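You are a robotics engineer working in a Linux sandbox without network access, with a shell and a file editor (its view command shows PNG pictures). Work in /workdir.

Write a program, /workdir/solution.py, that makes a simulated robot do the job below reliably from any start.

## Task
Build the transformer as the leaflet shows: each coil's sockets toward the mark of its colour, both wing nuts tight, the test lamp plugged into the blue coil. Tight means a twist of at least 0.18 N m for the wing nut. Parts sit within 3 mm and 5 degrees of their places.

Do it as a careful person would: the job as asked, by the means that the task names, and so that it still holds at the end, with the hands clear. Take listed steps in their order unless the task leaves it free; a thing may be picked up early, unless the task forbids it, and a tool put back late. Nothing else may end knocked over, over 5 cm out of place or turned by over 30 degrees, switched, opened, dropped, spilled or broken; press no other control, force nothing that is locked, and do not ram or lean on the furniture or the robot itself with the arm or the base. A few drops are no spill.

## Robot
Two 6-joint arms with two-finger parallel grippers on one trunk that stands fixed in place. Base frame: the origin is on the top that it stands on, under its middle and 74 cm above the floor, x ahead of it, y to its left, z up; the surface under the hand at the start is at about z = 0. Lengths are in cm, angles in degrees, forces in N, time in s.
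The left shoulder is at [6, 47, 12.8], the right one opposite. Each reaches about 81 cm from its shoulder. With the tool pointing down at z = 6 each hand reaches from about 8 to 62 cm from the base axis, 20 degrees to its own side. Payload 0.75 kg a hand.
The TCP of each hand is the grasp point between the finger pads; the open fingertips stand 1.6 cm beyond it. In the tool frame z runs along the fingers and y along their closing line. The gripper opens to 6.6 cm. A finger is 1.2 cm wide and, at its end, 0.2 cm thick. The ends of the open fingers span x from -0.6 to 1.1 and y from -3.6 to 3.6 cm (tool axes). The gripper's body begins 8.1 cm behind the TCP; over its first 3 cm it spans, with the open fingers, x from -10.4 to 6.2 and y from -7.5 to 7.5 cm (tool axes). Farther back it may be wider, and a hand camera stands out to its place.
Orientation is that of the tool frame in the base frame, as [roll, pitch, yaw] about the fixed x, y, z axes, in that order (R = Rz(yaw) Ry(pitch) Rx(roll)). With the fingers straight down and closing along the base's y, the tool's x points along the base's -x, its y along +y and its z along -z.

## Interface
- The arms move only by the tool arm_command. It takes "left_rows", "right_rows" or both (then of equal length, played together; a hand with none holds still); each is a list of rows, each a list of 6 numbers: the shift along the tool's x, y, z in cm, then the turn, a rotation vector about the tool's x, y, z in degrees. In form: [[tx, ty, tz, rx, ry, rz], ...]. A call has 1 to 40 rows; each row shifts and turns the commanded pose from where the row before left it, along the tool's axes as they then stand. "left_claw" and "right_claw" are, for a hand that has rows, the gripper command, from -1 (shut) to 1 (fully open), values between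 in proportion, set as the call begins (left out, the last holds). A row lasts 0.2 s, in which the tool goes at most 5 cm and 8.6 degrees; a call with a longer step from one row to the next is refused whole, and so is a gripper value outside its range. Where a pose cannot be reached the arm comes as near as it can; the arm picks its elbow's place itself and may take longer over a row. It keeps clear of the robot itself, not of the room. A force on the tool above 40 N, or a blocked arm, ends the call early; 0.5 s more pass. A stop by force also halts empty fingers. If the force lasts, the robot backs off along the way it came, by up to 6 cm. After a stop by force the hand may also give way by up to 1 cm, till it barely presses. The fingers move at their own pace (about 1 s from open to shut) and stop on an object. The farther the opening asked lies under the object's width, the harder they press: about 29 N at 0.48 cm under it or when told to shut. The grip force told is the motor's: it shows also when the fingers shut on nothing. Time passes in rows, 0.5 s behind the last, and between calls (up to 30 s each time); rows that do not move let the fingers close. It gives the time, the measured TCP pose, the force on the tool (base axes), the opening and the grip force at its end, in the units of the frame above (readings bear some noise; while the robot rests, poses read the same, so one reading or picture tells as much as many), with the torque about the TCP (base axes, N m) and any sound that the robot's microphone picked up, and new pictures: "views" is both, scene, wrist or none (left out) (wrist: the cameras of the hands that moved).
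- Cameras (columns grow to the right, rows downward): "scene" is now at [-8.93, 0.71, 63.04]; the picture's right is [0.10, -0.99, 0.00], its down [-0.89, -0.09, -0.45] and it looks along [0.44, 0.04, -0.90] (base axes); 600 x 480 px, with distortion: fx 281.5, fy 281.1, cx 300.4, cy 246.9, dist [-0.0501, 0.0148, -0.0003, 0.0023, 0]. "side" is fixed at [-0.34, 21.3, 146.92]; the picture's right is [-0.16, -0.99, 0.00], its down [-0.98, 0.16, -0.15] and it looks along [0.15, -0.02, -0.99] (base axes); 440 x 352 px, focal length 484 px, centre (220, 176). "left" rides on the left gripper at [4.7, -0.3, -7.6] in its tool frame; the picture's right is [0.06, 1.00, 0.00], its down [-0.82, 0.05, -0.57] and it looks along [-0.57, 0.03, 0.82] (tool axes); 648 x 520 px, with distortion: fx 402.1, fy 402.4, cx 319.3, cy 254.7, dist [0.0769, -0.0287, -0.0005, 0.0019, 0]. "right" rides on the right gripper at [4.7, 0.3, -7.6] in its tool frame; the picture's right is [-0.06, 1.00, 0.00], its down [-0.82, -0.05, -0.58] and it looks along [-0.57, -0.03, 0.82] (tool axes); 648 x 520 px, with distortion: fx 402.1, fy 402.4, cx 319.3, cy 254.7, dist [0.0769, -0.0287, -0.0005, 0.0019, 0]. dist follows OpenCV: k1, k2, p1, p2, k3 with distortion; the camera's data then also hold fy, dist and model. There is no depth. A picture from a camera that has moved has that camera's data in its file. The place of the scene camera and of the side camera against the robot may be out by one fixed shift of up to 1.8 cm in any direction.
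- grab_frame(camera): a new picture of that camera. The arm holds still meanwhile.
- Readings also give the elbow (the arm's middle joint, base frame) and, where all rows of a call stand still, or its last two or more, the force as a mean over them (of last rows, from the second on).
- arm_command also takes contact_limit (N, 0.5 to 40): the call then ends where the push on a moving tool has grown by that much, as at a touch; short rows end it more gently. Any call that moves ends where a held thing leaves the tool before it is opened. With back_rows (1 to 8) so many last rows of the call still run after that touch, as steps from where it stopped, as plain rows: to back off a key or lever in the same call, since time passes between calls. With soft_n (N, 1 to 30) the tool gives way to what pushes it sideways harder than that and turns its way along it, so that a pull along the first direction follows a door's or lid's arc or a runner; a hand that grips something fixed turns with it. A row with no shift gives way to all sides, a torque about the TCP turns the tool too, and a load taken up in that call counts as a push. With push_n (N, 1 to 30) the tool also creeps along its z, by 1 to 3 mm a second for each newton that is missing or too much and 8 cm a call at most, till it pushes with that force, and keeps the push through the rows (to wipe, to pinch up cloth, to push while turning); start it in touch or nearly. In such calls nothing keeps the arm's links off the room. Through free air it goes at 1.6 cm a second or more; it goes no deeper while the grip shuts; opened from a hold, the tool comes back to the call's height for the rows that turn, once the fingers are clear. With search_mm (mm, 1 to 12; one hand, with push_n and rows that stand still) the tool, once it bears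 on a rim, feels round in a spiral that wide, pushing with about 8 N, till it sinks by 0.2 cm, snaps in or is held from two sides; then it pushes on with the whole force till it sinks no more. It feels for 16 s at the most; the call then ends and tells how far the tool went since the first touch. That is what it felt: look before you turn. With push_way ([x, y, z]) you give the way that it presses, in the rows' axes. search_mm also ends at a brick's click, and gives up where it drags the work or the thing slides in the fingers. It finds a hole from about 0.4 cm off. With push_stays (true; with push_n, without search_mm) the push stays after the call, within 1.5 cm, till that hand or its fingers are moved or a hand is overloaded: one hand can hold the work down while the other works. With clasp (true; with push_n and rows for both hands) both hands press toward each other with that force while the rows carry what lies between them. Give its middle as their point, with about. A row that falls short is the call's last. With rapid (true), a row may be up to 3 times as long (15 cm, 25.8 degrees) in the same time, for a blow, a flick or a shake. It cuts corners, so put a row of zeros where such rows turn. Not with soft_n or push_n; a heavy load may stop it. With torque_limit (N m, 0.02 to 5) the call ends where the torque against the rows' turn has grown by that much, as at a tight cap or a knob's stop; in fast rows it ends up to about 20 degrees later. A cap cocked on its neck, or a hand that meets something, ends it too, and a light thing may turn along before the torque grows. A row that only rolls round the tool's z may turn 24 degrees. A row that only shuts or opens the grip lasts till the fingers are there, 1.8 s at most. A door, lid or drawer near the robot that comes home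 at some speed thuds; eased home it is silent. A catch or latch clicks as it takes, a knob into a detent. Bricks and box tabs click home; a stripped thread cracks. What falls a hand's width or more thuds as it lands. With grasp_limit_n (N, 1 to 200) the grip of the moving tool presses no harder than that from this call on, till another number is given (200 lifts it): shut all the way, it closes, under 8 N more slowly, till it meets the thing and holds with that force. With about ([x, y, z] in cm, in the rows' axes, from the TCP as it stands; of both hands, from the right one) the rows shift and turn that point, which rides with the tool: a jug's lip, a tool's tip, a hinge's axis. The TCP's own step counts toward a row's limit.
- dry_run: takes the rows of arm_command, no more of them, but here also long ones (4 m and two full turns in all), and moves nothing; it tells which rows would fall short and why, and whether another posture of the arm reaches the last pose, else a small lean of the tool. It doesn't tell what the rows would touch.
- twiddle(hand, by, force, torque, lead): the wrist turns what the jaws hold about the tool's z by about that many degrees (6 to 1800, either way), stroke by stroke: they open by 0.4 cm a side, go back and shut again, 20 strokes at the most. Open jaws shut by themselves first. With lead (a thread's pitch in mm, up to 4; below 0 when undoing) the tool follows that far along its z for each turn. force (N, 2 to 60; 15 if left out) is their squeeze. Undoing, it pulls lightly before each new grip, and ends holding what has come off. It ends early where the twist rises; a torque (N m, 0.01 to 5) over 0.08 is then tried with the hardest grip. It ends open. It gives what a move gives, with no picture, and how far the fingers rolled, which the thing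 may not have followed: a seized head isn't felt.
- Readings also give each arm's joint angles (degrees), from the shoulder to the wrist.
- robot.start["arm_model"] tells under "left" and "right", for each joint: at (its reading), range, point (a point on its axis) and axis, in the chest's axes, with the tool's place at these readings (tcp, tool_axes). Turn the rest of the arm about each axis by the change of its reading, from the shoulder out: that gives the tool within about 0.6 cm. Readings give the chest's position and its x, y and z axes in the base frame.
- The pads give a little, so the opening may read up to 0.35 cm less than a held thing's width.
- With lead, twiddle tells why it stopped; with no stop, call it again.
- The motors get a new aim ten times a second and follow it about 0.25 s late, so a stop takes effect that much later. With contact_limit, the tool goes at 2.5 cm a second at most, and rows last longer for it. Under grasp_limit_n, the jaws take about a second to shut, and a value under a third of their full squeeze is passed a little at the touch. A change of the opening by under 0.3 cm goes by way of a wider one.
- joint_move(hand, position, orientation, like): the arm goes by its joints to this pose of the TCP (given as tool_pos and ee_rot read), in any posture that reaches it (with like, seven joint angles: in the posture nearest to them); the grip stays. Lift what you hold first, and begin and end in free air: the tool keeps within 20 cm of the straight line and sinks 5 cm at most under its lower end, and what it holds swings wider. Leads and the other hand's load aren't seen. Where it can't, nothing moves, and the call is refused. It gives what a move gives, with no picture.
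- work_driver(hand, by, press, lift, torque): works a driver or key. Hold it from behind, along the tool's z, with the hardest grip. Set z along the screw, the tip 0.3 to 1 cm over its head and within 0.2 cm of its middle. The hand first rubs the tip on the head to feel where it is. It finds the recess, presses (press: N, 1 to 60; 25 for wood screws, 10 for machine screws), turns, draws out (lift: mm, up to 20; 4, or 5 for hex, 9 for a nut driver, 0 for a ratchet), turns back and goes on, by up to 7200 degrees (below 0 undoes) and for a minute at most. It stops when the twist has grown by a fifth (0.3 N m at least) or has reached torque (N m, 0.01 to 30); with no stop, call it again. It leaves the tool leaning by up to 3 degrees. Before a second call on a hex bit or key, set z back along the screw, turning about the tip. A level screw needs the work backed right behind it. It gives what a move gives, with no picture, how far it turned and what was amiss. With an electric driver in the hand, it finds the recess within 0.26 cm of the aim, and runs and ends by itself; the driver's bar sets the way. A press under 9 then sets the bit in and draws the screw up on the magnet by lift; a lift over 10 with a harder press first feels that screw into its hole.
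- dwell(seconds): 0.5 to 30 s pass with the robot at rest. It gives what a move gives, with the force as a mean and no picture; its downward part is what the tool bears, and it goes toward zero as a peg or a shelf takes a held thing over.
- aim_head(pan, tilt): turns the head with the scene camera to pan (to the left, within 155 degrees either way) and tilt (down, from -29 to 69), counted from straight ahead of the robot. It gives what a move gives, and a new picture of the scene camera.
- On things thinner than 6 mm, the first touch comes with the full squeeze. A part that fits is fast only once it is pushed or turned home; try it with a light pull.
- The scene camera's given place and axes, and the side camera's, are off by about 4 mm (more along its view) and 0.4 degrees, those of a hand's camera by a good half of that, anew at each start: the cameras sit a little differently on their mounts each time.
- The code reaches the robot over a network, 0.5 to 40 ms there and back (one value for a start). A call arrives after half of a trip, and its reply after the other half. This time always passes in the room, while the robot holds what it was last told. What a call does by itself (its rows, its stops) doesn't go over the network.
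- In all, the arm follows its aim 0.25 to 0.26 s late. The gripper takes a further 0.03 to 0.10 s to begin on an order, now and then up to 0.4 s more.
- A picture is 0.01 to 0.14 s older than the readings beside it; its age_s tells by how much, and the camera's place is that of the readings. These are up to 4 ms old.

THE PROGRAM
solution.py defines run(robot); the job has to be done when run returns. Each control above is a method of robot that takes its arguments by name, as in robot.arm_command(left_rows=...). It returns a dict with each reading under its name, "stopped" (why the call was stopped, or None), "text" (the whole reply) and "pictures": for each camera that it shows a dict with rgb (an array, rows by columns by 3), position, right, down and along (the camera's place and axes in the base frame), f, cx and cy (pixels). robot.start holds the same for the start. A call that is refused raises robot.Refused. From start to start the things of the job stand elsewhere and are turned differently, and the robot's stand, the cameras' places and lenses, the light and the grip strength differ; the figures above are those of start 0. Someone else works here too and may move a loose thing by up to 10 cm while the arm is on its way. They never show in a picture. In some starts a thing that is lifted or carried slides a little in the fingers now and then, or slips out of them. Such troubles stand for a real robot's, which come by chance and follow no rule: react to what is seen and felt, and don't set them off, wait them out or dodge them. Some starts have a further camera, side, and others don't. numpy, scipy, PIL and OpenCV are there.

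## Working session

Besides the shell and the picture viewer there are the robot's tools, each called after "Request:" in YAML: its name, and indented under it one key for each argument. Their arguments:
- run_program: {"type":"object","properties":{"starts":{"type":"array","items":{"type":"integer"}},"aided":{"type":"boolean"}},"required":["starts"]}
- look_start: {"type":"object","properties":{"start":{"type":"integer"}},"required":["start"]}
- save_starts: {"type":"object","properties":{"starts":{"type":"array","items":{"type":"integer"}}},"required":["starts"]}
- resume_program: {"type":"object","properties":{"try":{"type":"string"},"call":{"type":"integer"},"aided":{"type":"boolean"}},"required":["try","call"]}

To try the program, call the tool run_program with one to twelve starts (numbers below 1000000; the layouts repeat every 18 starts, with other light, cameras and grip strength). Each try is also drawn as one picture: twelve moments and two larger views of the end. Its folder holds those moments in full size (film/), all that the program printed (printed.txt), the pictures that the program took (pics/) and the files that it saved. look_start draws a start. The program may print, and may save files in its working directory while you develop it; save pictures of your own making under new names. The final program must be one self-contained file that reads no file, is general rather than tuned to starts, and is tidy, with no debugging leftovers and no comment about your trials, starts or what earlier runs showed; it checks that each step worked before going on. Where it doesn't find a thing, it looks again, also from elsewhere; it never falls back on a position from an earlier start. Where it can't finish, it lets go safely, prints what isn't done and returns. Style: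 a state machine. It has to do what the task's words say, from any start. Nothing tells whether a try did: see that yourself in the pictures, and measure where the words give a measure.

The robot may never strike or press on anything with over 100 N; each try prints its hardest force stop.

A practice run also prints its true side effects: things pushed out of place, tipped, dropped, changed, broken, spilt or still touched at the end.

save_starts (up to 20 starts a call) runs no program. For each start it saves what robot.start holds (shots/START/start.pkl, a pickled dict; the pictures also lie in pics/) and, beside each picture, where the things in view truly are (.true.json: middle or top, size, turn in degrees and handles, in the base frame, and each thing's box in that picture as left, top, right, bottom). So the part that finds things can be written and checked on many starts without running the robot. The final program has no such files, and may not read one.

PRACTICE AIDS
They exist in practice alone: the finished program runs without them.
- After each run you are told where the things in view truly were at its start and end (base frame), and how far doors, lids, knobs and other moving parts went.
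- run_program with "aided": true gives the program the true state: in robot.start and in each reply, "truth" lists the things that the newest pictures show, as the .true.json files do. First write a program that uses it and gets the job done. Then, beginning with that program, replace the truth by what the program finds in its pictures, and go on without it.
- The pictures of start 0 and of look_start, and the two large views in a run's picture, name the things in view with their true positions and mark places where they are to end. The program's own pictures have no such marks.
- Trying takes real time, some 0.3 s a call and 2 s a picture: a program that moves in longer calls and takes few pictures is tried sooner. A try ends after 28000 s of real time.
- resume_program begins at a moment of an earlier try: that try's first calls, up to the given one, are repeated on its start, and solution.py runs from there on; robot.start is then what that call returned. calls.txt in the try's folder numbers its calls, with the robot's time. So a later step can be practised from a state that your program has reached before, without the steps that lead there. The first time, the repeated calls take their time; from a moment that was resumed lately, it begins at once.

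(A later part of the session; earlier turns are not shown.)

```bash
cd /workdir; cat src/20_view.py src/30_belief.py
```

```text
# ------------------------------------------------------------------------------------------ pictures

class View:
    """One picture with its camera's model. Points are in the camera's frame."""

    def __init__(self, camera, picture):
        self.camera, self.image = camera, np.asarray(picture["rgb"]).astype(np.float32)
        u, _, v = np.linalg.svd(np.array([picture["right"], picture["down"], picture["along"]], float).T)
        self.told = pose(picture["position"], u @ v)
        self.focal = np.array([picture["f"], picture.get("fy", picture["f"])])
        self.centre = np.array([picture["cx"], picture["cy"]])
        self.dist = np.array(picture.get("dist", np.zeros(5)), float)
        self.size = np.array(self.image.shape[1::-1])
        self.covered = np.zeros(self.image.shape[:2], np.uint8)
        self.cache = {}

    def pixel(self, points):
        flat = np.clip(points[..., :2] / np.maximum(points[..., 2:], 0.3), -1.8, 1.8)
        (x, y), (k1, k2, p1, p2, k3) = np.moveaxis(flat, -1, 0), self.dist
        r = np.minimum(x * x + y * y, 2.0)
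        gain = 1 + r * (k1 + r * (k2 + r * k3))
        bent = [x * gain + 2 * p1 * x * y + p2 * (r + 2 * x * x), y * gain + p1 * (r + 2 * y * y) + 2 * p2 * x * y]
        return np.stack(bent, -1) * self.focal + self.centre

    def project(self, T, rows):
        """Pixels and picture normals of a thing's edge rows, and the pixels' change with a step of its pose T."""
        points = apply(T, rows[:, :3])
        pixels = self.pixel(points)
        along = unit(self.pixel(points + 0.01 * rows[:, 3:6] @ T[:3, :3].T) - pixels)
        depth = np.maximum(points[:, 2:], 0.3)
        slope = np.zeros((len(rows), 2, 3))
        slope[:, [0, 1], [0, 1]] = self.focal / depth
        slope[:, :, 2] = -self.focal * points[:, :2] / depth ** 2
        swing = np.radians(np.cross((points - T[:3, 3])[:, None], slope))
        return pixels, along[:, ::-1] * [-1, 1], np.concatenate([slope, swing], 2)

    def shows(self, points, fingers=False):
        """Which points fall into the picture and aren't behind the camera's own fingers."""
        pixels = self.pixel(points)
        inside = (points[:, 2] > 2) & (pixels > 4).all(1) & (pixels < self.size - 5).all(1)
        if not fingers:
            inside[inside] = self.at(self.covered, pixels[inside]) == 0
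        return inside

    def at(self, layer, pixels, *which):
        column, row = np.moveaxis(np.clip(pixels + 0.5, 0, self.size - 1).astype(np.int32), -1, 0)
        return layer[(*which, row, column)]

    def cover_fingers(self, mount, width):
        self.covered[:] = 0
        for side in (1, -1):
            corners = apply(inv(mount), finger_outline(width, side))
            outline = self.pixel(np.concatenate([np.linspace(a, b, 8) for a, b in zip(corners, corners[1:])]))
            far = outline[-1] + 8 * (outline[-1] - outline[-3])
            outline = np.r_[outline, [far, [far[0], 2000], [outline[0, 0], 2000]]]
            cv2.fillPoly(self.covered, [np.round(outline).astype(np.int32)], 1)
        self.covered = cv2.dilate(self.covered, np.ones((11, 11), np.uint8))
        self.cache = {}

    def nearest_edges(self, pixels, normals, signs, sigma):
        """For each pixel: offset of the likeliest edge along its normal, trust in it, and how well it fits."""
        reach = int(2.5 * np.max(sigma) + 3)
        offsets, taps = np.arange(-reach, reach + 1), np.linspace(-2.4, 2.4, 4)
        grid = (pixels[:, None, None] + offsets[:, None, None] * normals[:, None, None]
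                + taps[:, None] * (normals[:, ::-1] * [1, -1])[:, None, None])
        colours = cv2.remap(self.image, grid.reshape(len(pixels), -1, 2).astype(np.float32), None,
                            cv2.INTER_LINEAR, borderMode=cv2.BORDER_REPLICATE)
        colours = colours.reshape(*grid.shape[:3], 3).mean(2)
        change = (colours[:, 2:] - colours[:, :-2]) / 2
        strength = np.sqrt((change ** 2).mean(2)) * (signs[:, None] * change.sum(2) >= 0)
        before, here, after = strength[:, :-2], strength[:, 1:-1], strength[:, 2:]
        peak = (here > before) & (here >= after)
        place = offsets[2:-2] + peak * 0.5 * (before - after) / np.minimum(before - 2 * here + after, -1e-6)
        contrast = (here / (1.2 + 0.025 * colours[:, 2:-2].mean(2))) ** 2
        merit = peak * contrast / (1 + contrast) * np.sqrt(here / np.maximum(here.max(1, keepdims=True), 1e-6))
        merit *= np.exp(-0.5 * (place / np.reshape(sigma, (-1, 1))) ** 2)
        best = np.arange(len(pixels)), merit.argmax(1)
        return place[best], merit[best] / (merit.sum(1) + 0.1), merit[best]

    def layers(self, blur):
        """Pictures of edge strength in eight directions, then of the four colours, for coarse searches."""
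        if blur not in self.cache:
            smooth = cv2.GaussianBlur(self.image, (0, 0), 0.7)
            grey = smooth.mean(2)
            dx, dy = (cv2.Sobel(smooth, -1, i, 1 - i) / 8 for i in (1, 0))
            xx, xy, yy = (dx * dx).mean(2), (dx * dy).mean(2), (dy * dy).mean(2)
            layers = []
            for angle in np.arange(8) * np.pi / 8:
                c, s = np.float32([np.cos(angle), np.sin(angle)])
                across = np.maximum(c * c * xx + 2 * c * s * xy + s * s * yy, 0)
                excess = np.maximum(np.sqrt(across) - 2 * np.sqrt(np.maximum(xx + yy - across, 0)), 0)
                contrast = (excess / (1.5 + 0.03 * grey)) ** 2 * (self.covered == 0)
                layer = cv2.dilate(contrast / (1 + contrast), np.ones((2 * blur + 1,) * 2, np.uint8))
                layer = cv2.GaussianBlur(layer, (0, 0), blur)
                layers.append(layer - 0.6 * cv2.blur(layer, (12 * blur + 1,) * 2))
            red, green, blue = np.moveaxis(smooth, 2, 0)
            ground = np.percentile(grey[self.covered == 0], 90) + 1
            for measure in ((red - np.maximum(green, blue)) / (red + 20) / 0.45,
                            (blue - np.maximum(red, green)) / (blue + 20) / 0.3,
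                            (0.45 - grey / ground) / 0.15, (grey / ground - 0.55) / 0.25):
                layers.append(np.clip(measure, 0, 1))
            layers = np.array(layers, np.float32)
            layers[:, self.covered > 0] = layers[:, [0, -1]] = layers[:, :, [0, -1]] = 0.05
            self.cache[blur] = layers
        return self.cache[blur]

    def support(self, pixels, normals, weights, blur):
        """How much edge there is under each of many placings of the same edge pieces."""
        direction = np.round(np.arctan2(normals[:, 1], normals[:, 0]) * 8 / np.pi).astype(int) % 8
        return self.at(self.layers(blur), pixels, direction) @ weights / weights.sum()

    def colour(self, pixels, colours, blur):
        return self.at(self.layers(blur), pixels, 8 + np.asarray(colours, int)).mean(-1)


# -------------------------------------------------------------------------------------------- belief

HANDS = ("left", "right")
OTHER = dict(zip(HANDS, HANDS[::-1]))
JOINT_ERRORS = np.array([1.0, 0.8, 1.0, 2.0, 2.0, 3.0])
ARM_RESIDUE = spread(0.06, 0.15)
READING_NOISE = spread(0.012, 0.02)
PICTURE_ERROR = spread(0.012, 0.08)
FRESH, FRESH_STAND = spread([0.4, 0.4, 0.02], [0.1, 0.1, 4]), spread([3, 3, 0.02], [0.1, 0.1, 4])
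LEANING = spread(0.6, [12, 12, 8])
FOUND, CONVINCED, CERTAIN = 0.5, 0.15, 0.45
BLURS = (8, 5, 3, 2)
DRAWS = np.random.default_rng(0).normal(size=(30000, 7)).astype(np.float32)
DRAWS[0] = 0


def seen(name, fits):
    """Whether a picture's fits, each a share of edges found and their weight, show a thing."""
    return name in fits and fits[name][0] >= FOUND


def pooled(fits, names):
    """The mean fit of some things and their whole weight."""
    shares, weights = np.reshape([fits[name] for name in names if name in fits], (-1, 2)).T
    return shares @ weights / max(weights.sum(), 1e-9), weights.sum()


class Belief:
    """One Gaussian estimate of the things' poses, the cameras' mounts and the errors of the arms' readings.

    Poses come with their change for a step of the whole estimate. A held thing is kept in its tool's frame.
    """

    def __init__(self, arms, mounts):
        self.arms, self.holder, self.known, self.ghosts = arms, {}, set(), []
        self.value, sigmas = {"scene": np.zeros(6)}, [spread(1.0, 0.5)]
        for hand in HANDS:
            self.value.update({(hand, "joints"): np.zeros(6), (hand, "residue"): np.zeros(6),
                               (hand, "mount"): mounts[hand]})
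            sigmas += [JOINT_ERRORS, ARM_RESIDUE, spread(0.25, 0.25)]
        self.value.update({name: np.eye(4) for name in SHAPES})
        self.slot = {key: slice(6 * i, 6 * i + 6) for i, key in enumerate(self.value)}
        self.cov = np.diag(np.r_[np.concatenate(sigmas), np.zeros(6 * len(SHAPES))] ** 2)
        self.still = np.zeros(len(self.cov))

    def entry(self, key, step=None):
        change, value = np.zeros((6, len(self.cov))), self.value[key]
        change[:, self.slot[key]] = np.eye(6)
        if step is not None:
            value = value + step[self.slot[key]] if value.ndim == 1 else nudged(value, step[self.slot[key]])
        return value, change

    def shift(self, step):
        self.value = {key: self.entry(key, step)[0] for key in self.value}

    @staticmethod
    def chain(outer, inner):
        (A, dA), (B, dB) = outer, inner
        return A @ B, lever(A[:3, :3] @ B[:3, 3]) @ dA + both(A) @ dB

    @staticmethod
    def between(frame, thing):
        (A, dA), (B, dB) = frame, thing
        return inv(A) @ B, both(A).T @ (dB - lever(B[:3, 3] - A[:3, 3]) @ dA)

    def tool(self, hand, step=None):
        arm = self.arms[hand]
        (joints, d_joints), (residue, d_residue) = (self.entry((hand, k), step) for k in ("joints", "residue"))
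        return nudged(arm.reading, arm.jacobian @ joints + residue), arm.jacobian @ d_joints + d_residue

    def reading_error(self, hand, jacobian):
        return jacobian @ self.value[hand, "joints"] + self.value[hand, "residue"]

    def camera(self, view, step=None):
        if view.camera in HANDS:
            return self.chain(self.tool(view.camera, step), self.entry((view.camera, "mount"), step))
        error, change = self.entry("scene", step)
        return nudged(view.told, error), change

    def thing(self, name, step=None):
        if name in HANDS:
            return self.tool(name, step)
        own = self.entry(name, step)
        return self.chain(self.tool(self.holder[name], step), own) if name in self.holder else own

    def __getitem__(self, name):
        return self.thing(name)[0]

    def relative(self, name, base):
        return inv(self[base]) @ self[name]

    def doubt(self, name, against):
        """Standard deviations of one thing's pose in another's frame."""
        change = self.between(self.thing(against), self.thing(name))[1]
        return np.sqrt(np.maximum(np.diag(change @ self.cov @ change.T), 0))

    def restate(self, key, value, change):
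        """Makes an entry a function of the present estimate."""
        self.value[key] = value
        rows = change @ self.cov
        corner = rows @ change.T
        self.cov[self.slot[key]], self.cov[:, self.slot[key]] = rows, rows.T
        self.cov[self.slot[key], self.slot[key]] = corner

    def leeway(self, sigmas, axes):
        """The covariance of one step that several entries share, each by a matrix of its own."""
        ways = np.zeros((len(self.cov), 6))
        for key, matrix in axes.items():
            ways[self.slot[key]] = matrix
        return ways * np.square(sigmas) @ ways.T

    def loosen(self, key, sigmas):
        self.cov = self.cov + self.leeway(sigmas, {key: np.eye(6)})

    def work(self):
        """The stand and the parts that rest on it."""
        parts = self.known.intersection(PARTS).difference(self.holder)
        return ["stand"] + [name for name in parts if distance(
            np.array([[SHAPES["stand"].lo, SHAPES["stand"].hi]]), self.relative(name, "stand")[None, :3, 3]) < 0]

    def sway(self, shift, turn):
        """The covariance of the work sliding on the board as one."""
        axes = {name: lever(self[name][:3, 3] - self["stand"][:3, 3]) for name in self.work()}
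        return self.leeway(spread([shift, shift, 0], [0, 0, turn]), axes)

    def jostled(self, touched=None):
        """Allows for the work having been pushed, and for its parts having shifted within their play."""
        self.cov = self.cov + self.sway(0.04, 0.3)
        for name in self.work()[1:]:
            self.loosen(name, spread([0.025, 0.025, 0], [0, 0, 0.8]) * (2.5 if name == touched else 1))

    def mount(self, name, base, place, sigmas):
        """Starts a lying thing's estimate afresh, at a place on another thing or, without one, in the base frame."""
        fixed = place, np.zeros((6, len(self.cov)))
        self.holder.pop(name, None)
        self.known.add(name)
        self.restate(name, *(self.chain(self.thing(base), fixed) if base else fixed))
        self.cov += self.leeway(sigmas, {name: lever(-self[name][:3, :3] @ SHAPES[name].middle)})

    def forget(self, name):
        self.detach(name)
        self.known.discard(name)

    def attach(self, name, hand):
        self.restate(name, *self.between(self.tool(hand), self.thing(name)))
        self.holder[name] = hand

    def detach(self, name):
        self.restate(name, *self.thing(name))
        self.holder.pop(name, None)

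    def tell(self, change, error, sigmas):
        """Takes in a measurement: change @ step should equal error."""
        rows = change @ self.cov
        gain = np.linalg.solve(rows @ change.T + np.diag(np.square(sigmas)), rows).T
        self.shift(gain @ error)
        self.cov -= gain @ rows

    def moved(self, hand, step):
        """What the joints' errors don't explain is forgotten as the hand moves on."""
        kept = np.exp(-norm(step[:3]) / 15 - norm(step[3:]) / 90)
        value, change = self.entry((hand, "residue"))
        self.restate((hand, "residue"), kept * value, kept * change)
        self.loosen((hand, "residue"), ARM_RESIDUE * np.sqrt(1 - kept ** 2) + READING_NOISE * step.any())

    def blockers(self, view, step=None):
        """Boxes and poses in the camera's frame of all that may hide something."""
        into = inv(self.camera(view, step)[0])
        found = {name: (SHAPES[name].boxes, into @ self.thing(name, step)[0]) for name in self.known - {"board"}}
        for hand in set(HANDS) - {view.camera}:
            found[hand] = hand_boxes(self.arms[hand].width) + [[-0.2], [0.2]], into @ self.tool(hand, step)[0]
        return found

    def visible(self, view, names, step=None):
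        """The edge rows that the picture should show of each of these things."""
        blockers, camera, found = self.blockers(view, step), self.camera(view, step), {}
        for name in names:
            T = self.between(camera, self.thing(name, step))[0]
            rows = finger_edges(self.arms[name].width) if name in HANDS else SHAPES[name].edges(inv(T)[:3, 3])
            rows = rows[view.shows(apply(T, rows[:, :3]), fingers=name in HANDS)]
            for other, (boxes, B) in blockers.items():
                if other != name and name not in HANDS and len(rows):
                    rows = rows[~hidden(boxes, inv(B)[:3, 3], apply(inv(B) @ T, rows[:, :3]))]
            if len(rows) >= 8:
                found[name] = rows
        return found

    def refine(self, view, names, step, sigmas):
        """Fits the things' edges from a first step on. Gives the step, its information, and each thing's fit."""
        information, fits, size = np.zeros_like(self.cov), {}, len(self.cov)
        for turn, sigma in enumerate(sigmas):
            if turn in (0, len(sigmas) - 2):
                edges = self.visible(view, names, step)
            information, pull, camera, fits = np.zeros((size, size)), np.zeros(size), self.camera(view, step), {}
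            for name, rows in edges.items():
                T, change = self.between(camera, self.thing(name, step))
                pixels, normals, slopes = view.project(T, rows)
                offset, trust, merit = view.nearest_edges(pixels, normals, rows[:, 7], sigma)
                A, weight = np.einsum("ni,nij->nj", normals, slopes), rows[:, 6] * trust / sigma ** 2
                H = A.T @ (A * weight[:, None])
                damping = np.linalg.inv(np.eye(6) + H * PICTURE_ERROR ** 2)
                information += change.T @ damping @ H @ change
                pull += change.T @ damping @ A.T @ (weight * offset)
                fits[name] = (merit @ rows[:, 6] / rows[:, 6].sum(), rows[:, 6].sum())
            step = self.cov @ np.linalg.solve(np.eye(size) + information @ self.cov, pull + information @ step)
        return step, information, fits

    def first_steps(self, view, names, count):
        """Starts for a fit, from a search, coarse to fine, over the main ways in which the estimate may be wrong."""
        edges, camera, parts = self.visible(view, names), self.camera(view), []
        if not edges or not count:
            return [self.still] * bool(edges)
        for name, rows in edges.items():
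            T, change = self.between(camera, self.thing(name))
            pixels, normals, slopes = view.project(T, rows)
            parts.append((pixels, normals, slopes @ change, rows[:, 6]))
        total = sum(map(len, edges.values()))
        some = np.linspace(0, total - 1, min(total, 160)).astype(int)
        pixels, normals, slopes, weights = (np.concatenate(part)[some] for part in zip(*parts))
        values, vectors = np.linalg.eigh(self.cov)
        root = vectors * np.sqrt(np.maximum(values, 0))
        across = np.einsum("ni,nij->nj", normals, slopes) @ root * np.sqrt(weights / weights.sum())[:, None]
        _, sizes, ways = np.linalg.svd(across, full_matrices=False)
        if sizes[0] < 1.2:
            return [self.still]
        sizes, basis = sizes[:7] + 1e-6, root @ ways[:7].T
        moves = np.float32(slopes @ basis).reshape(-1, 7).T
        cells = {blur: np.maximum(3 * sizes / blur, 1).prod() for blur in BLURS}
        blurs = [blur for blur, finer in zip(BLURS, BLURS[1:]) if cells[finer] > len(DRAWS) / 4] + [BLURS[-1]]
        trials = 1.2 * DRAWS[:int(50 + 6 * cells[blurs[0]])]
        for blur in blurs:
            placings = np.float32(pixels) + (trials @ moves).reshape(len(trials), -1, 2)
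            score, best = view.support(placings, normals, weights, blur) - 0.004 * norm(trials) ** 2, []
            for _ in range(count if blur == blurs[-1] else 30):
                best.append(trials[score.argmax()])
                score[norm((trials - best[-1]) * sizes) < 2 * blur] = -9
            trials = np.float32(np.array(best)[:, None] + DRAWS[:500] * np.minimum(0.7 * blur / sizes, 0.8))
            trials = trials.reshape(-1, 7)
        return [self.still] + [basis @ trial for trial in best]

    def surprise(self, step):
        """The square of a step's length in standard deviations."""
        return step @ np.linalg.solve(self.cov + 1e-6 * np.eye(len(step)), step)

    def attempt(self, view, names, count):
        """The best fit of a group of things, as refine gives it."""
        def merit(result):
            step, _, fits = result
            return sum((fit - 0.3) * weight for fit, weight in fits.values()) - 0.3 * self.surprise(step)

        results = [self.refine(view, names, step, (4, 3, 2, 1.5, 1.2, 1, 1))
                   for step in self.first_steps(view, names, count)]
        return max(results, key=merit, default=(self.still, None, {}))

    def absorb(self, view, names, count, leeways=(), rate=None, enough=0.0):
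        """Takes in what the picture shows of those things of a group that fit. Gives each one's fit.

        Unless rate finds the fits good enough, ever wider leeways are tried, each at a penalty, and the best is kept.
        """
        cov, tried = self.cov, []
        for penalty, leeway in ((0, 0), *leeways):
            self.cov = cov + leeway
            result = self.attempt(view, names, max(count, 6 * bool(penalty)))
            fit, surprise = rate(result[2]) if rate else 0, self.surprise(result[0])
            tried.append((fit - penalty - 0.003 * surprise, self.cov, result))
            if fit > enough and surprise < 12:
                break
        _, self.cov, (step, information, fits) = max(tried, key=lambda item: item[0])
        DEBUG("widened", view.camera, names[:1], np.array([t[0] for t in tried])) if max(t[0] for t in tried) > tried[0][0] else 0
        good = [name for name in fits if seen(name, fits)]
        if good:
            if len(good) < len(fits):
                step, information, better = self.refine(view, good, step, (2, 1.5, 1, 1))
                fits.update(better)
            self.shift(step)
            cov = self.cov @ np.linalg.inv(np.eye(len(step)) + information @ self.cov)
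            self.cov = (cov + cov.T) / 2
        return fits

    def observe(self, view, unsure=()):
        """Fits a picture: first the things that lie where they did, then each unsure one by itself."""
        def rate(fits):
            fit, weight = pooled(fits, work)
            return (fit * weight + 10 * FOUND) / (weight + 10)

        unsure, work = [name for name in unsure if name in self.known], self.work()
        own = {(view.camera, "residue") if view.camera in HANDS else view.camera: np.eye(6)}
        leeways = [(penalty, self.sway(shift, turn) + self.leeway(spread(shift, turn), own))
                   for penalty, shift, turn in ((0.05, 0.15, 0.5), (0.1, 0.6, 1.5))]
        lying = [name for name in SHAPES if name in self.known - {*SCENERY, *unsure, *self.holder}]
        fits = self.absorb(view, lying, 3, leeways, rate, 0.65)
        for name in unsure:
            fits.update(self.absorb(view, [name], 5))
        return fits

    def follow(self, view, name, shift, turn):
        """Fits a held thing. If it fits badly, it may have slid or swung between the fingers. Gives its fit."""
        self.loosen(name, spread([shift, 0.25 * shift, shift], [0.4 * turn, turn, 0.4 * turn]))
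        pivot = {name: lever(self.value[name][:3, 3] - Z)}
        leeways = [(penalty, self.leeway(spread([slide, 0, slide], [0, swing, 0]), pivot))
                   for penalty, slide, swing in ((0.04, 0.3, 4), (0.07, 0.8, 6), (0.08, 0.5, 15))]
        return self.absorb(view, [name], 8, leeways, lambda fits: pooled(fits, [name])[0], 0.9)

    def search(self, view, name, rest, area):
        """Likely poses, best first, of a thing that lies like rest, turned any way, within an area (lo, hi)."""
        shape, camera, body = SHAPES[name], self.camera(view)[0], apply(rest, SHAPES[name].points)
        into, level, radius = inv(camera), body[:, 2].min(), norm(body[:, :2]).max()
        small = radius < 2.7
        blur, cell, count = 1 if view.camera == "scene" else 3 - small, max(6.0, radius / 2), 12 if small else 5
        layers, saved = view.layers(blur), view.layers(blur).copy()
        for other, (boxes, T) in self.blockers(view).items():
            for box in boxes + [[-0.15], [0.15]] if other != name and other in PARTS + HANDS else ():
                corners = apply(T, box[CORNERS, range(3)])
                if corners[:, 2].min() > 1 and apply(camera, corners)[:, 2].max() > level + 0.5:
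                    blank = np.zeros_like(view.covered)
                    cv2.fillConvexPoly(blank, cv2.convexHull(np.int32(view.pixel(corners))), 1)
                    layers[:, blank > 0] = 0.05
        spots, found = np.c_[shape.spots[:, :3], np.tile(X, (len(shape.spots), 1))], []
        for x, y in itertools.product(*(np.arange(lo + cell / 2, hi + cell / 2, cell) for lo, hi in zip(*area))):
            grain = 1.6 * blur * norm(apply(into, [x, y, level])) / view.focal[0]
            ticks = np.arange(-cell / 2, cell / 2, grain)
            moves = np.stack(np.meshgrid(ticks, ticks, 0), -1).reshape(-1, 3)
            if not view.shows(apply(into, [x, y, level] + moves)).any():
                continue
            period = 180 if shape.symmetric and tilt_of(rest) < 1 else 360
            for yaw in np.linspace(0, period, int(np.radians(period) * radius / grain / 1.8) + 2)[:-1]:
                W = pose([x, y, 0], rot(Z, yaw)) @ rest
                rows = shape.edges(inv(into @ W)[:3, 3])
                rows = rows[::len(rows) // 90 + 1]
                pixels, normals, slopes = view.project(into @ W, np.r_[rows[:, :6], spots])
                pixels = pixels + np.tensordot(moves @ into[:3, :3].T, slopes[..., :3], (1, 2))
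                score = view.support(pixels[:, :len(rows)], normals[:len(rows)], rows[:, 6], blur)
                if len(spots):
                    score *= 0.3 + 0.7 * view.colour(pixels[:, len(rows):], shape.spots[:, 3], blur)
                found.append((score.max(), grain, shifted(W, moves[score.argmax()])))
        layers[:] = saved
        best, probes = [], shape.points[::9]
        for _, grain, T in sorted(found, key=lambda item: -item[0]):
            if all(norm(apply(T, probes) - apply(B, probes)).mean() > 3 * grain for B in best):
                best.append(T)
            if len(best) == count:
                break
        return best

    def colour_agrees(self, view, name):
        spots = SHAPES[name].spots[SHAPES[name].spots[:, 3] <= BLUE]
        points = apply(inv(self.camera(view)[0]) @ self[name], spots[:, :3])
        shown = view.shows(points)
        return not shown.any() or view.colour(view.pixel(points[shown]), spots[shown, 3], 2) > 0.3

    def evidence(self, views, name, guess):
        """How strongly pictures of one moment speak for a guess (as mount takes it). Takes them in if they do."""
        self.mount(name, *guess)
        total = 0.0
        for view in views:
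            fit, weight = self.absorb(view, [name], 3 * (guess[2] is LEANING)).get(name, (0, 0))
            if view is views[0] and (fit < FOUND or not self.colour_agrees(view, name)):
                return 0.0
            total += (fit - FOUND) * weight / SHAPES[name].weight
        return total

    def note_ghost(self, name):
        """Notes that a thing's place didn't stand a closer look, which counts against finding it there again."""
        self.ghosts.append((kind_of(name), self[name][:3, 3]))

    def discover(self, views, name, guesses=(), rests=(), may_lean=False):
        """Looks for a thing afresh: at some guesses, then at rests, each with its area. Tells if it is found."""
        self.forget(name)
        value, cov, rated, slants = dict(self.value), self.cov.copy(), [(0, None, None)], []

        def rate(guess, first, credit=0.0):
            order = sorted(views, key=lambda other: other is not first)
            credit += self.evidence(order, name, guess)
            ghosts = sum(kind == kind_of(name) and norm(self[name][:3, 3] - p) < 1 for kind, p in self.ghosts)
            rated.append((credit - 0.12 * ghosts, order, guess))
            DEBUG("cand", name, first.camera, "%.2f" % rated[-1][0], self[name], guess[2] is LEANING) if rated[-1][0] > max(0.12, max(r[0] for r in rated[:-1]) + .02) and len(views) > 1 else 0
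            self.value, self.cov = dict(value), cov.copy()

        def uncertain(_):
            return all(evidence < CERTAIN for evidence, _, _ in rated)

        for guess in guesses:
            where = self[guess[0]] @ guess[1]
            rate(guess, min(views, key=lambda view: norm(gap(self.camera(view)[0], where)[:3])), 0.1)
        for (rest, area), view in itertools.takewhile(uncertain, itertools.product(rests, views)):
            for rank, T in enumerate(self.search(view, name, rest, area)):
                place = inv(self["stand"]) @ T
                rate((None, T, FRESH_STAND) if name == "stand" else ("stand", place, FRESH), view)
                slants += [(place, view)] if may_lean and rank < 3 else []
        for place, view in itertools.takewhile(uncertain, slants):
            rate(("stand", place, LEANING), view, -0.13)
        evidence, order, guess = max(rated, key=lambda item: item[0])
        if evidence < CONVINCED:
            self.forget(name)
            return False
        return self.evidence(order, name, guess) > 0
```

```bash
cd /workdir; cat src/40_arm.py src/50_plan.py
```

```text
# ---------------------------------------------------------------------------------------------- arms

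JOINTS = [0, 1, 3, 4, 5, 6]
FRICTION_LEAD = np.array([[0.09, 0.45, 0.2, 0.1, 0.1, 0.12], [-0.09, -0.7, -0.4, -0.1, -0.1, -0.12]])
LOADED = np.array([0, 1, 1, 0, 0, 0])
JOINT_SCATTER = 0.08
STILL = [0.0] * 6
FULL_OPENING = 6.6


def hand_pose(p, yaw, lean=(0, 0, 0)):
    return pose(p, rot(lean) @ rot(Z, yaw) @ DOWN)


class Arm:
    """One arm's kinematics, its last readings, and the pose that it is commanded to."""

    def __init__(self, hand, start):
        model, chest = start["arm_model"][hand], pose(start["chest position"], np.transpose(start["chest axes"]))
        self.hand, self.side = hand, 1 if hand == "left" else -1
        self.zero, self.limits = np.array(model["at"])[JOINTS], np.array(model["range"])[JOINTS].T
        self.points = apply(chest, model["point"])[JOINTS]
        self.axes = unit(np.array(model["axis"])[JOINTS]) @ chest[:3, :3].T
        self.tip = chest @ pose(model["tcp"], rot(rotvec(np.transpose(model["tool_axes"]))))
        self.read(start)
        self.command, self.friction = self.reading, FRICTION_LEAD.copy()

    def read(self, reply):
        position, angles, joints, self.width, self.grip, force, moment = (reply[f"{self.hand}_{key}"] for key in (
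            "tool_pos", "ee_rot", "joint angles", "grip_width", "grip_force", "contact_force", "moment"))
        self.reading = pose(position, Rotation.from_euler("xyz", angles, degrees=True).as_matrix())
        self.joints, self.force, self.moment = np.array(joints)[JOINTS], np.array(force), np.array(moment)
        self.jacobian = self.forward(self.joints)[1]

    def forward(self, joints):
        """The tool's pose and its step for a degree of each joint."""
        G, points, axes = np.eye(4), [], []
        for point, axis, angle in zip(self.points, self.axes, joints - self.zero):
            points.append(apply(G, point))
            axes.append(G[:3, :3] @ axis)
            R = rot(axis, angle)
            G = G @ pose(point - R @ point, R)
        T = G @ self.tip
        return T, np.r_[np.radians(np.cross(axes, T[:3, 3] - points)).T, np.transpose(axes)]

    def lean_and_yaw(self, T):
        """A tool's attitude, with the yaw counted in the range that the last joint can reach."""
        axis = np.cross(-Z, T[:3, 2])
        lean = unit(axis) * np.degrees(np.arctan2(norm(axis), -T[2, 2]))
        outward = T[:2, 3] - self.points[0, :2]
        middle = np.degrees(np.arctan2(outward[1], outward[0]))
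        return lean, middle + wrap(yaw_of(rot(-lean) @ T[:3, :3] @ DOWN) - middle)

    def solve(self, T):
        """The joint angles for a pose, or None if it is out of easy reach."""
        outward = T[:2, 3] - self.points[0, :2]
        swing = -self.side * np.degrees(np.arctan2(outward[1], outward[0]))
        joints = np.array([swing, 10, 75, 0, 95, swing + self.side * self.lean_and_yaw(T)[1]])
        for _ in range(25):
            here, jacobian = self.forward(joints)
            step = np.linalg.solve(jacobian.T @ jacobian + 1e-4 * np.eye(6), jacobian.T @ gap(T, here))
            joints = joints + step * min(1, 30 / max(np.abs(step).max(), 1e-9))
            if np.abs(step).max() < 0.05:
                room = np.minimum(joints - self.limits[0], self.limits[1] - joints)
                return joints if (room > [5, 5, 18, 5, 5, 8]).all() and joints[4] > 15 else None
        return None

    def line(self, A, B, stride):
        """Poses from A (left out) to B, as far apart as a row may go."""
        (lean0, yaw0), (lean1, yaw1) = self.lean_and_yaw(A), self.lean_and_yaw(B)
        turn = np.hypot(norm(lean1 - lean0), yaw1 - yaw0)
        count = int(max(norm(B[:3, 3] - A[:3, 3]) / stride, turn / 7.5)) + 1
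        return [hand_pose(A[:3, 3] + t * (B[:3, 3] - A[:3, 3]), yaw0 + t * (yaw1 - yaw0), lean0 + t * (lean1 - lean0))
                for t in np.arange(1, count + 1) / count]

    def rows(self, poses):
        """The rows that take the command through these poses."""
        rows = []
        for B in poses:
            step = gap(B, self.command)
            rolling = norm(step[:3]) + norm(np.cross(step[3:], B[:3, 2])) < 1e-6
            count = int(max(norm(step[:3]) / 4.8, norm(step[3:]) / (23.5 if rolling else 8.4))) + 1
            for _ in range(count):
                rows.append((both(self.command).T @ step / count).tolist())
                self.command = nudged(self.command, step / count)
        return rows

    def roll_left(self):
        """How far the tool can still turn clockwise."""
        return self.limits[1, 5] + np.sign(self.jacobian[3:, 5] @ self.reading[:3, 2]) * -self.joints[5] - 6

    def twist(self):
        """The torque against a clockwise turn of the tool."""
        return -self.moment @ self.reading[:3, 2]

    def lead(self):
        """By how much the command is ahead of each joint."""
        return np.linalg.solve(self.jacobian, gap(self.command, self.reading))

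    def lead_for(self, motion, lead):
        """The leads that just overcome friction for joints that are to move, and leave the others at rest."""
        upper, lower = self.friction
        margin = np.minimum(0.3, (upper - lower) / 2)
        resting = np.clip(lead, lower + margin, upper - margin)
        return np.where(np.abs(motion) < 0.02, resting, np.where(motion > 0, upper, lower))

    def learn(self, asked, moved):
        """Corrects the leads at which the joints break loose, after a move in free air."""
        went = np.abs(moved) > 0.1
        rising = np.where(went, moved, asked) > 0
        surplus = self.lead() - np.where(rising, *self.friction)
        surplus *= np.where(went, 1, 1.5 * (surplus * asked > 0)) * (0.3 + 0.2 * LOADED)
        self.friction += np.where([rising, ~rising], 1, np.where(LOADED, 0.5 * went, 1)) * surplus
        excess = np.maximum(np.diff(self.friction, axis=0) - 0.7 * np.diff(FRICTION_LEAD, axis=0), 0)
        self.friction += excess * [[0.5], [-0.5]]


class Trouble(Exception):
    """A step didn't work."""


class Stopped(Trouble):
    """A move ended early."""


class Lost(Trouble):
    """A thing isn't where it was thought to be."""

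    def __init__(self, name, what):
        super().__init__(f"the {name} {what}")
        self.name = name


class Rig:
    """The robot as the job uses it. Poses are true ones, as the belief has them."""

    def __init__(self, robot):
        self.robot, self.heard = robot, ""
        self.arms = {hand: Arm(hand, robot.start) for hand in HANDS}
        views = {hand: View(hand, robot.start["pictures"][hand]) for hand in HANDS}
        self.belief = Belief(self.arms, {hand: inv(self.arms[hand].reading) @ views[hand].told for hand in HANDS})
        for hand in HANDS:
            self.belief.absorb(views[hand], [hand], 3)

    def call(self, control, **arguments):
        reply = getattr(self.robot, control)(**arguments)
        self.heard += str(reply.get("heard", ""))
        for hand, arm in self.arms.items():
            before = arm.reading
            arm.read(reply)
            self.belief.moved(hand, gap(arm.reading, before))
        return reply

    def picture(self, camera):
        view = View(camera, self.robot.grab_frame(camera=camera)["pictures"][camera])
        if camera in HANDS:
            view.cover_fingers(self.belief.value[camera, "mount"], self.arms[camera].width)
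        return view

    def send(self, hand, poses, pause=1, opening=None, **options):
        """Commands poses as the readings have them."""
        arm = self.arms[hand]
        if opening is not None:
            options[hand + "_claw"] = float(np.clip(2 * opening / FULL_OPENING - 1, -1, 1))
        rows = (arm.rows(poses) if poses else []) + [STILL] * pause
        for first in range(0, len(rows), 40):
            reply = self.call("arm_command", **{hand + "_rows": rows[first:first + 40]}, **options)
            if reply["stopped"] or "out of reach" in reply["text"]:
                arm.command = arm.reading
                raise Stopped(f"the {hand} arm was stopped: {reply['stopped'] or 'out of reach'}")

    def go(self, hand, *goals, stride=3.0, opening=None):
        """Moves through poses in free air, with the joints' friction allowed for."""
        arm, path, poses = self.arms[hand], [self.belief[hand]], []
        for goal in goals:
            path += arm.line(path[-1], goal, stride)
        joints, jacobian, lead = arm.joints, arm.jacobian, arm.lead()
        for A, B in zip(path, path[1:]):
            motion = np.linalg.solve(jacobian.T @ jacobian + 1e-4 * np.eye(6), jacobian.T @ gap(B, A))
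            joints = joints + motion
            jacobian, lead = arm.forward(joints)[1], arm.lead_for(motion, lead)
            poses.append(nudged(B, jacobian @ lead - self.belief.reading_error(hand, jacobian)))
        self.send(hand, poses, opening=opening)
        arm.learn(0 * motion, motion * (np.abs(motion) > 0.25))

    def step(self, hand, goal, point, weights, free=True):
        """One short move of a point toward its goal. Joints that would add more scatter than help stay at rest."""
        arm, tool = self.arms[hand], self.belief[hand]
        measure = weights[:, None] * lever(point - tool[:3, 3])
        effect, error = measure @ arm.jacobian, measure @ gap(goal, tool)
        choices = []
        for used in itertools.product((0, 1), repeat=6):
            A = effect * used
            asked = np.linalg.solve(A.T @ A + 1e-4 * np.eye(6), A.T @ error)
            choices.append((norm(A @ asked - error) ** 2 + JOINT_SCATTER ** 2 * (A * A).sum(), asked))
        asked, before = min(choices, key=lambda choice: choice[0])[1], arm.reading
        lead = arm.lead_for(asked, arm.lead())
        shares = np.linspace(0, 1, int(norm(arm.jacobian[:3] @ asked) / 0.6) + 2)[1:]
        self.send(hand, [nudged(before, arm.jacobian @ (lead + share * asked)) for share in shares])
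        if free:
            arm.learn(asked, np.linalg.solve(arm.jacobian, gap(arm.reading, before)))
        return asked.any()

    def miss(self, hand, goal, point, weights):
        tool = self.belief[hand]
        return norm(weights * (lever(point - tool[:3, 3]) @ gap(goal, tool)))

    def settle(self, hand, goal, point, weights, tolerance, tries=6):
        for _ in range(tries):
            if self.miss(hand, goal, point, weights) < tolerance or not self.step(hand, goal, point, weights):
                break

    def roll(self, hand, degrees, stride, **options):
        """Turns the tool about its own axis, clockwise as seen from the wrist."""
        shares = np.linspace(0, 1, int(abs(degrees) / stride) + 2)[1:]
        self.send(hand, [self.arms[hand].command @ turned(share * degrees) for share in shares], **options)

    def grip(self, hand, opening):
        self.send(hand, [], pause=2 + int(abs(opening - self.arms[hand].width) / 3), opening=opening)
# ------------------------------------------------------------------------------------------ planning

Handle = collections.namedtuple("Handle", "centre axis width bite")
Seat = collections.namedtuple("Seat", "base place entry")
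Grasp = collections.namedtuple("Grasp", "hand handle tool seat")
FINGERTIPS, WRIST, REACH = 1.62, 20.0, 59.0
TRUNK = np.array([[[-6.0, -6, 0], [6, 6, 60]]])
EASY, DEAD_END = 3, 12

WINGS, HUB = Handle([0, 0, 1.15], Y, 3.4, 0.8), Handle([0, 0, 0.6], X, 1.5, 0.25)
HANDLES = {"core": [Handle([0, k * LIMB, 5.1], Y, 2.0, 1.0) for k in (1, -1)],
           "coil": [Handle([0, 0, 3.2], axis, 5.2, 1.0) for axis in (X, Y)],
           "yoke": [Handle([0, 0, 1], axis, 2.0, 0.65) for axis in (X, Z)],
           "bar": [Handle([0, 0, 0.4], X, 2.0, 0.3)],
           "nut": [WINGS, HUB],
           "lamp": [Handle([0, 0, 0.95], Y, 3.6, 0.6), Handle([0, 0, 0.95], X, 1.66, 0.6)]}


def screwed(name, seat):
    return name in NUTS and seat.base == "stand"


def plugged(seat):
    return seat.base == "blue coil"


def grips(name, seat):
    """The handles, and the leans about their axes, with which a part can be brought into a seat."""
    if screwed(name, seat):
        return [WINGS], [0]
    return HANDLES[kind_of(name)], range(-20, 21, 10) if plugged(seat) else range(-180, 180, 10)


def variants(name, seat, step=45):
    """A seat in all the turns in which the thing may sit in it."""
    yaws = range(0, 180, step) if screwed(name, seat) else (0, 180) if SHAPES[name].symmetric else (0,)
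    return [seat._replace(place=seat.place @ turned(yaw)) for yaw in yaws]


class Planner:
    """Chooses grasps and paths that are in reach and clear of the things."""

    def __init__(self, rig):
        self.arms, self.belief = rig.arms, rig.belief

    def goal(self, seat):
        return self.belief[seat.base] @ seat.place

    def clearance(self, boxes, T, skip=()):
        """How far boxes at a pose are from the lying things and the robot's trunk."""
        corners = apply(T, boxes[:, CORNERS, range(3)].reshape(-1, 3))
        lo, hi, least = corners.min(0) - 4, corners.max(0) + 4, distance(TRUNK, corners)
        for name in self.belief.known - {"board", *skip, *self.belief.holder}:
            shape, B = SHAPES[name], self.belief[name]
            points = apply(B, shape.frame)
            if (points.min(0) < hi).all() and (points.max(0) > lo).all():
                least = min(least, distance(boxes, apply(inv(T), points)),
                            distance(shape.boxes, apply(inv(B), corners)))
        return least

    def room(self, boxes, T, skip=()):
        """The same with the board and the table."""
        lowest = apply(T, boxes[:, CORNERS, range(3)])[..., 2].min()
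        return min(self.clearance(boxes, T, skip), lowest - self.ground(T[:3, 3]))

    def ground(self, point):
        """The level of the board, or beside it of the table."""
        board = self.belief["board"]
        on_board = (np.abs(apply(inv(board), point))[:2] < SHAPES["board"].hi[:2] + 1).all()
        return board[2, 3] - (0 if on_board else BOARD_TOP)

    def stretch(self, hand, T):
        """The distance of the wrist from the shoulder."""
        return norm(T[:3, 3] - WRIST * T[:3, 2] - self.arms[hand].points[1])

    def in_reach(self, hand, T):
        """A pose leaned toward the shoulder as far as the arm needs."""
        axis = unit(np.cross(T[:3, 3] - self.arms[hand].points[1], Z))
        for _ in range(30):
            if self.stretch(hand, T) < REACH - 1:
                break
            T = nudged(T, np.r_[0, 0, 0, 2 * axis])
        return T

    def strain(self, hand, T, lift):
        """The cost of holding the tool at a pose and lifting it from there."""
        lean, stretch = np.degrees(np.arccos(np.clip(-T[2, 2], -1, 1))), self.stretch(hand, raised(T, lift))
        return lean / 60 + max(stretch - 54, 0) ** 2 / 20 if lean < 56 and stretch < REACH else np.inf

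    def crowding(self, name, grasp, T, gap):
        """The cost of what is near the hand at a pose, with its fingers that much wider than the thing."""
        room = self.room(hand_boxes(grasp.handle.width + gap), T, [name])
        return 6 * max(0.25 - room, 0) if room > -0.1 and self.arms[grasp.hand].solve(T) is not None else np.inf

    def best_grasp(self, name, here, seats):
        """The cost and the grasp that best takes a thing from a pose to one of the seats."""
        goals, found = [self.goal(seat) for seat in seats], []
        for handle, lean, way, hand in itertools.product(*grips(name, seats[0]), (1, -1), HANDS):
            closing, along = way * handle.axis, rot(handle.axis, lean) @ (X if handle.axis is Z else -Z)
            for share in (1, 0.7, 0.3) if (here[:3, :3] @ along)[2] < -0.5 else ():
                tool = pose(handle.centre + along * (share * handle.bite - FINGERTIPS),
                            np.array([np.cross(closing, along), closing, along]).T)
                cost = self.strain(hand, here @ tool, 2) + 1.5 * (1 - share) + (handle is HUB)
                for seat, goal in zip(seats, goals) if cost < np.inf else ():
                    end = goal @ tool
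                    facing = end[:2, 0] @ unit(self.arms[hand].points[0, :2] - goal[:2, 3])
                    found.append((cost + self.strain(hand, end, seat.entry + 1) - 0.3 * facing,
                                  Grasp(hand, handle, tool, seat)))
        best = np.inf, None
        for cost, grasp in sorted(found, key=lambda item: item[0]):
            if cost < best[0]:
                cost += self.crowding(name, grasp, here @ grasp.tool, 1.0)
            if cost < best[0]:
                cost += self.crowding(name, grasp, self.goal(grasp.seat) @ grasp.tool, 0.3)
            if cost < best[0]:
                best = cost, grasp
        return best

    def spots(self, name, toward):
        """Lists of free places for leaving a thing on its way toward a point, one list for each attitude."""
        shape, board, here = SHAPES[name], self.belief["board"], self.belief[name][:3, 3]
        if name == "lamp" and "lamp holder" in self.belief.known:
            yield [Seat("lamp holder", pose(), PIN_LENGTH)]
        for attitude in attitudes(name):
            yaws = range(0, 180 if shape.symmetric and tilt_of(attitude) < 1 else 360, 45)
            places = [pose([x, y, 0], rot(Z, yaw)) @ attitude
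                      for x in np.arange(-10, 11, 2.5) for y in np.arange(-25, 26, 2.5) for yaw in yaws]
            places.sort(key=lambda T: norm(apply(board, T[:3, 3]) - [here, toward]).sum())
            free = (Seat("board", place, 0.5) for place in places
                    if (np.abs(apply(place, shape.frame))[:, :2] < SHAPES["board"].hi[:2] - 1).all()
                    and self.clearance(shape.boxes, board @ place, [name]) > 2.5)
            yield list(itertools.islice(free, 0, 180, 3))

    def next_grasp(self, name, seat):
        """The grasp that takes a thing to its seat, or else to a place and an attitude that are nearer to that."""
        here, goals = self.belief[name], variants(name, seat)
        best = self.best_grasp(name, here, goals)
        for spots in self.spots(name, self.goal(seat)[:3, 3]) if best[0] > EASY else ():
            for spot in spots:
                cost, grasp = self.best_grasp(name, here, variants(name, spot))
                if cost + 2 < best[0]:
                    cost += 2 + min(self.best_grasp(name, self.goal(spot), goals)[0], DEAD_END)
                    best = min(best, (cost, grasp), key=lambda way: way[0])
            if best[1]:
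                break
            goals = [turn for spot in spots[::4] for turn in variants(name, spot)] + goals
        if not best[1]:
            raise Lost(name, "seems to lie where no grasp takes it to its place")
        return best[1]

    def nearest_spot(self, name, grasp):
        """A place for leaving a held thing."""
        def cost(seat):
            T = self.goal(seat) @ inv(self.belief.value[name])
            swing = abs(gap(T, self.belief[grasp.hand])[5])
            return self.strain(grasp.hand, T, 2) + self.crowding(name, grasp, T, 1.0) + swing / 180

        for spots in self.spots(name, self.belief[name][:3, 3]):
            seat = min((turn for spot in spots for turn in variants(name, spot)), key=cost, default=None)
            if seat and cost(seat) < np.inf:
                return seat
        raise Trouble(f"there is no place to leave the {name}")

    def route(self, hand, goal, width):
        """Poses that rise, pass over the things and come down on a goal."""
        arm, start, belief = self.arms[hand], self.belief[hand], self.belief
        bodies = [(hand_boxes(width), np.eye(4))]
        bodies += [(SHAPES[name].boxes, belief.value[name]) for name, by in belief.holder.items() if by == hand]
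        line, rises = [start] + arm.line(start, goal, 1.5), []
        for T in line:
            rise = 0.0
            while rise < 18 and min(self.room(boxes, self.in_reach(hand, raised(T, rise)) @ B)
                                    for boxes, B in bodies) < 1.3:
                rise += 0.75
            rises.append(rise)
        if max(rises) == 0:
            return [goal]
        rises = np.array([max(rises[max(i - 1, 0):i + 2]) for i in range(len(line))])
        ridge = [0]
        while ridge[-1] < len(line) - 1:
            slopes = (rises[ridge[-1] + 1:] - rises[ridge[-1]]) / np.arange(1, len(line) - ridge[-1])
            ridge.append(len(line) - 1 - slopes[::-1].argmax())
        return [self.in_reach(hand, raised(line[i], rises[i])) for i in ridge] + [goal]
```

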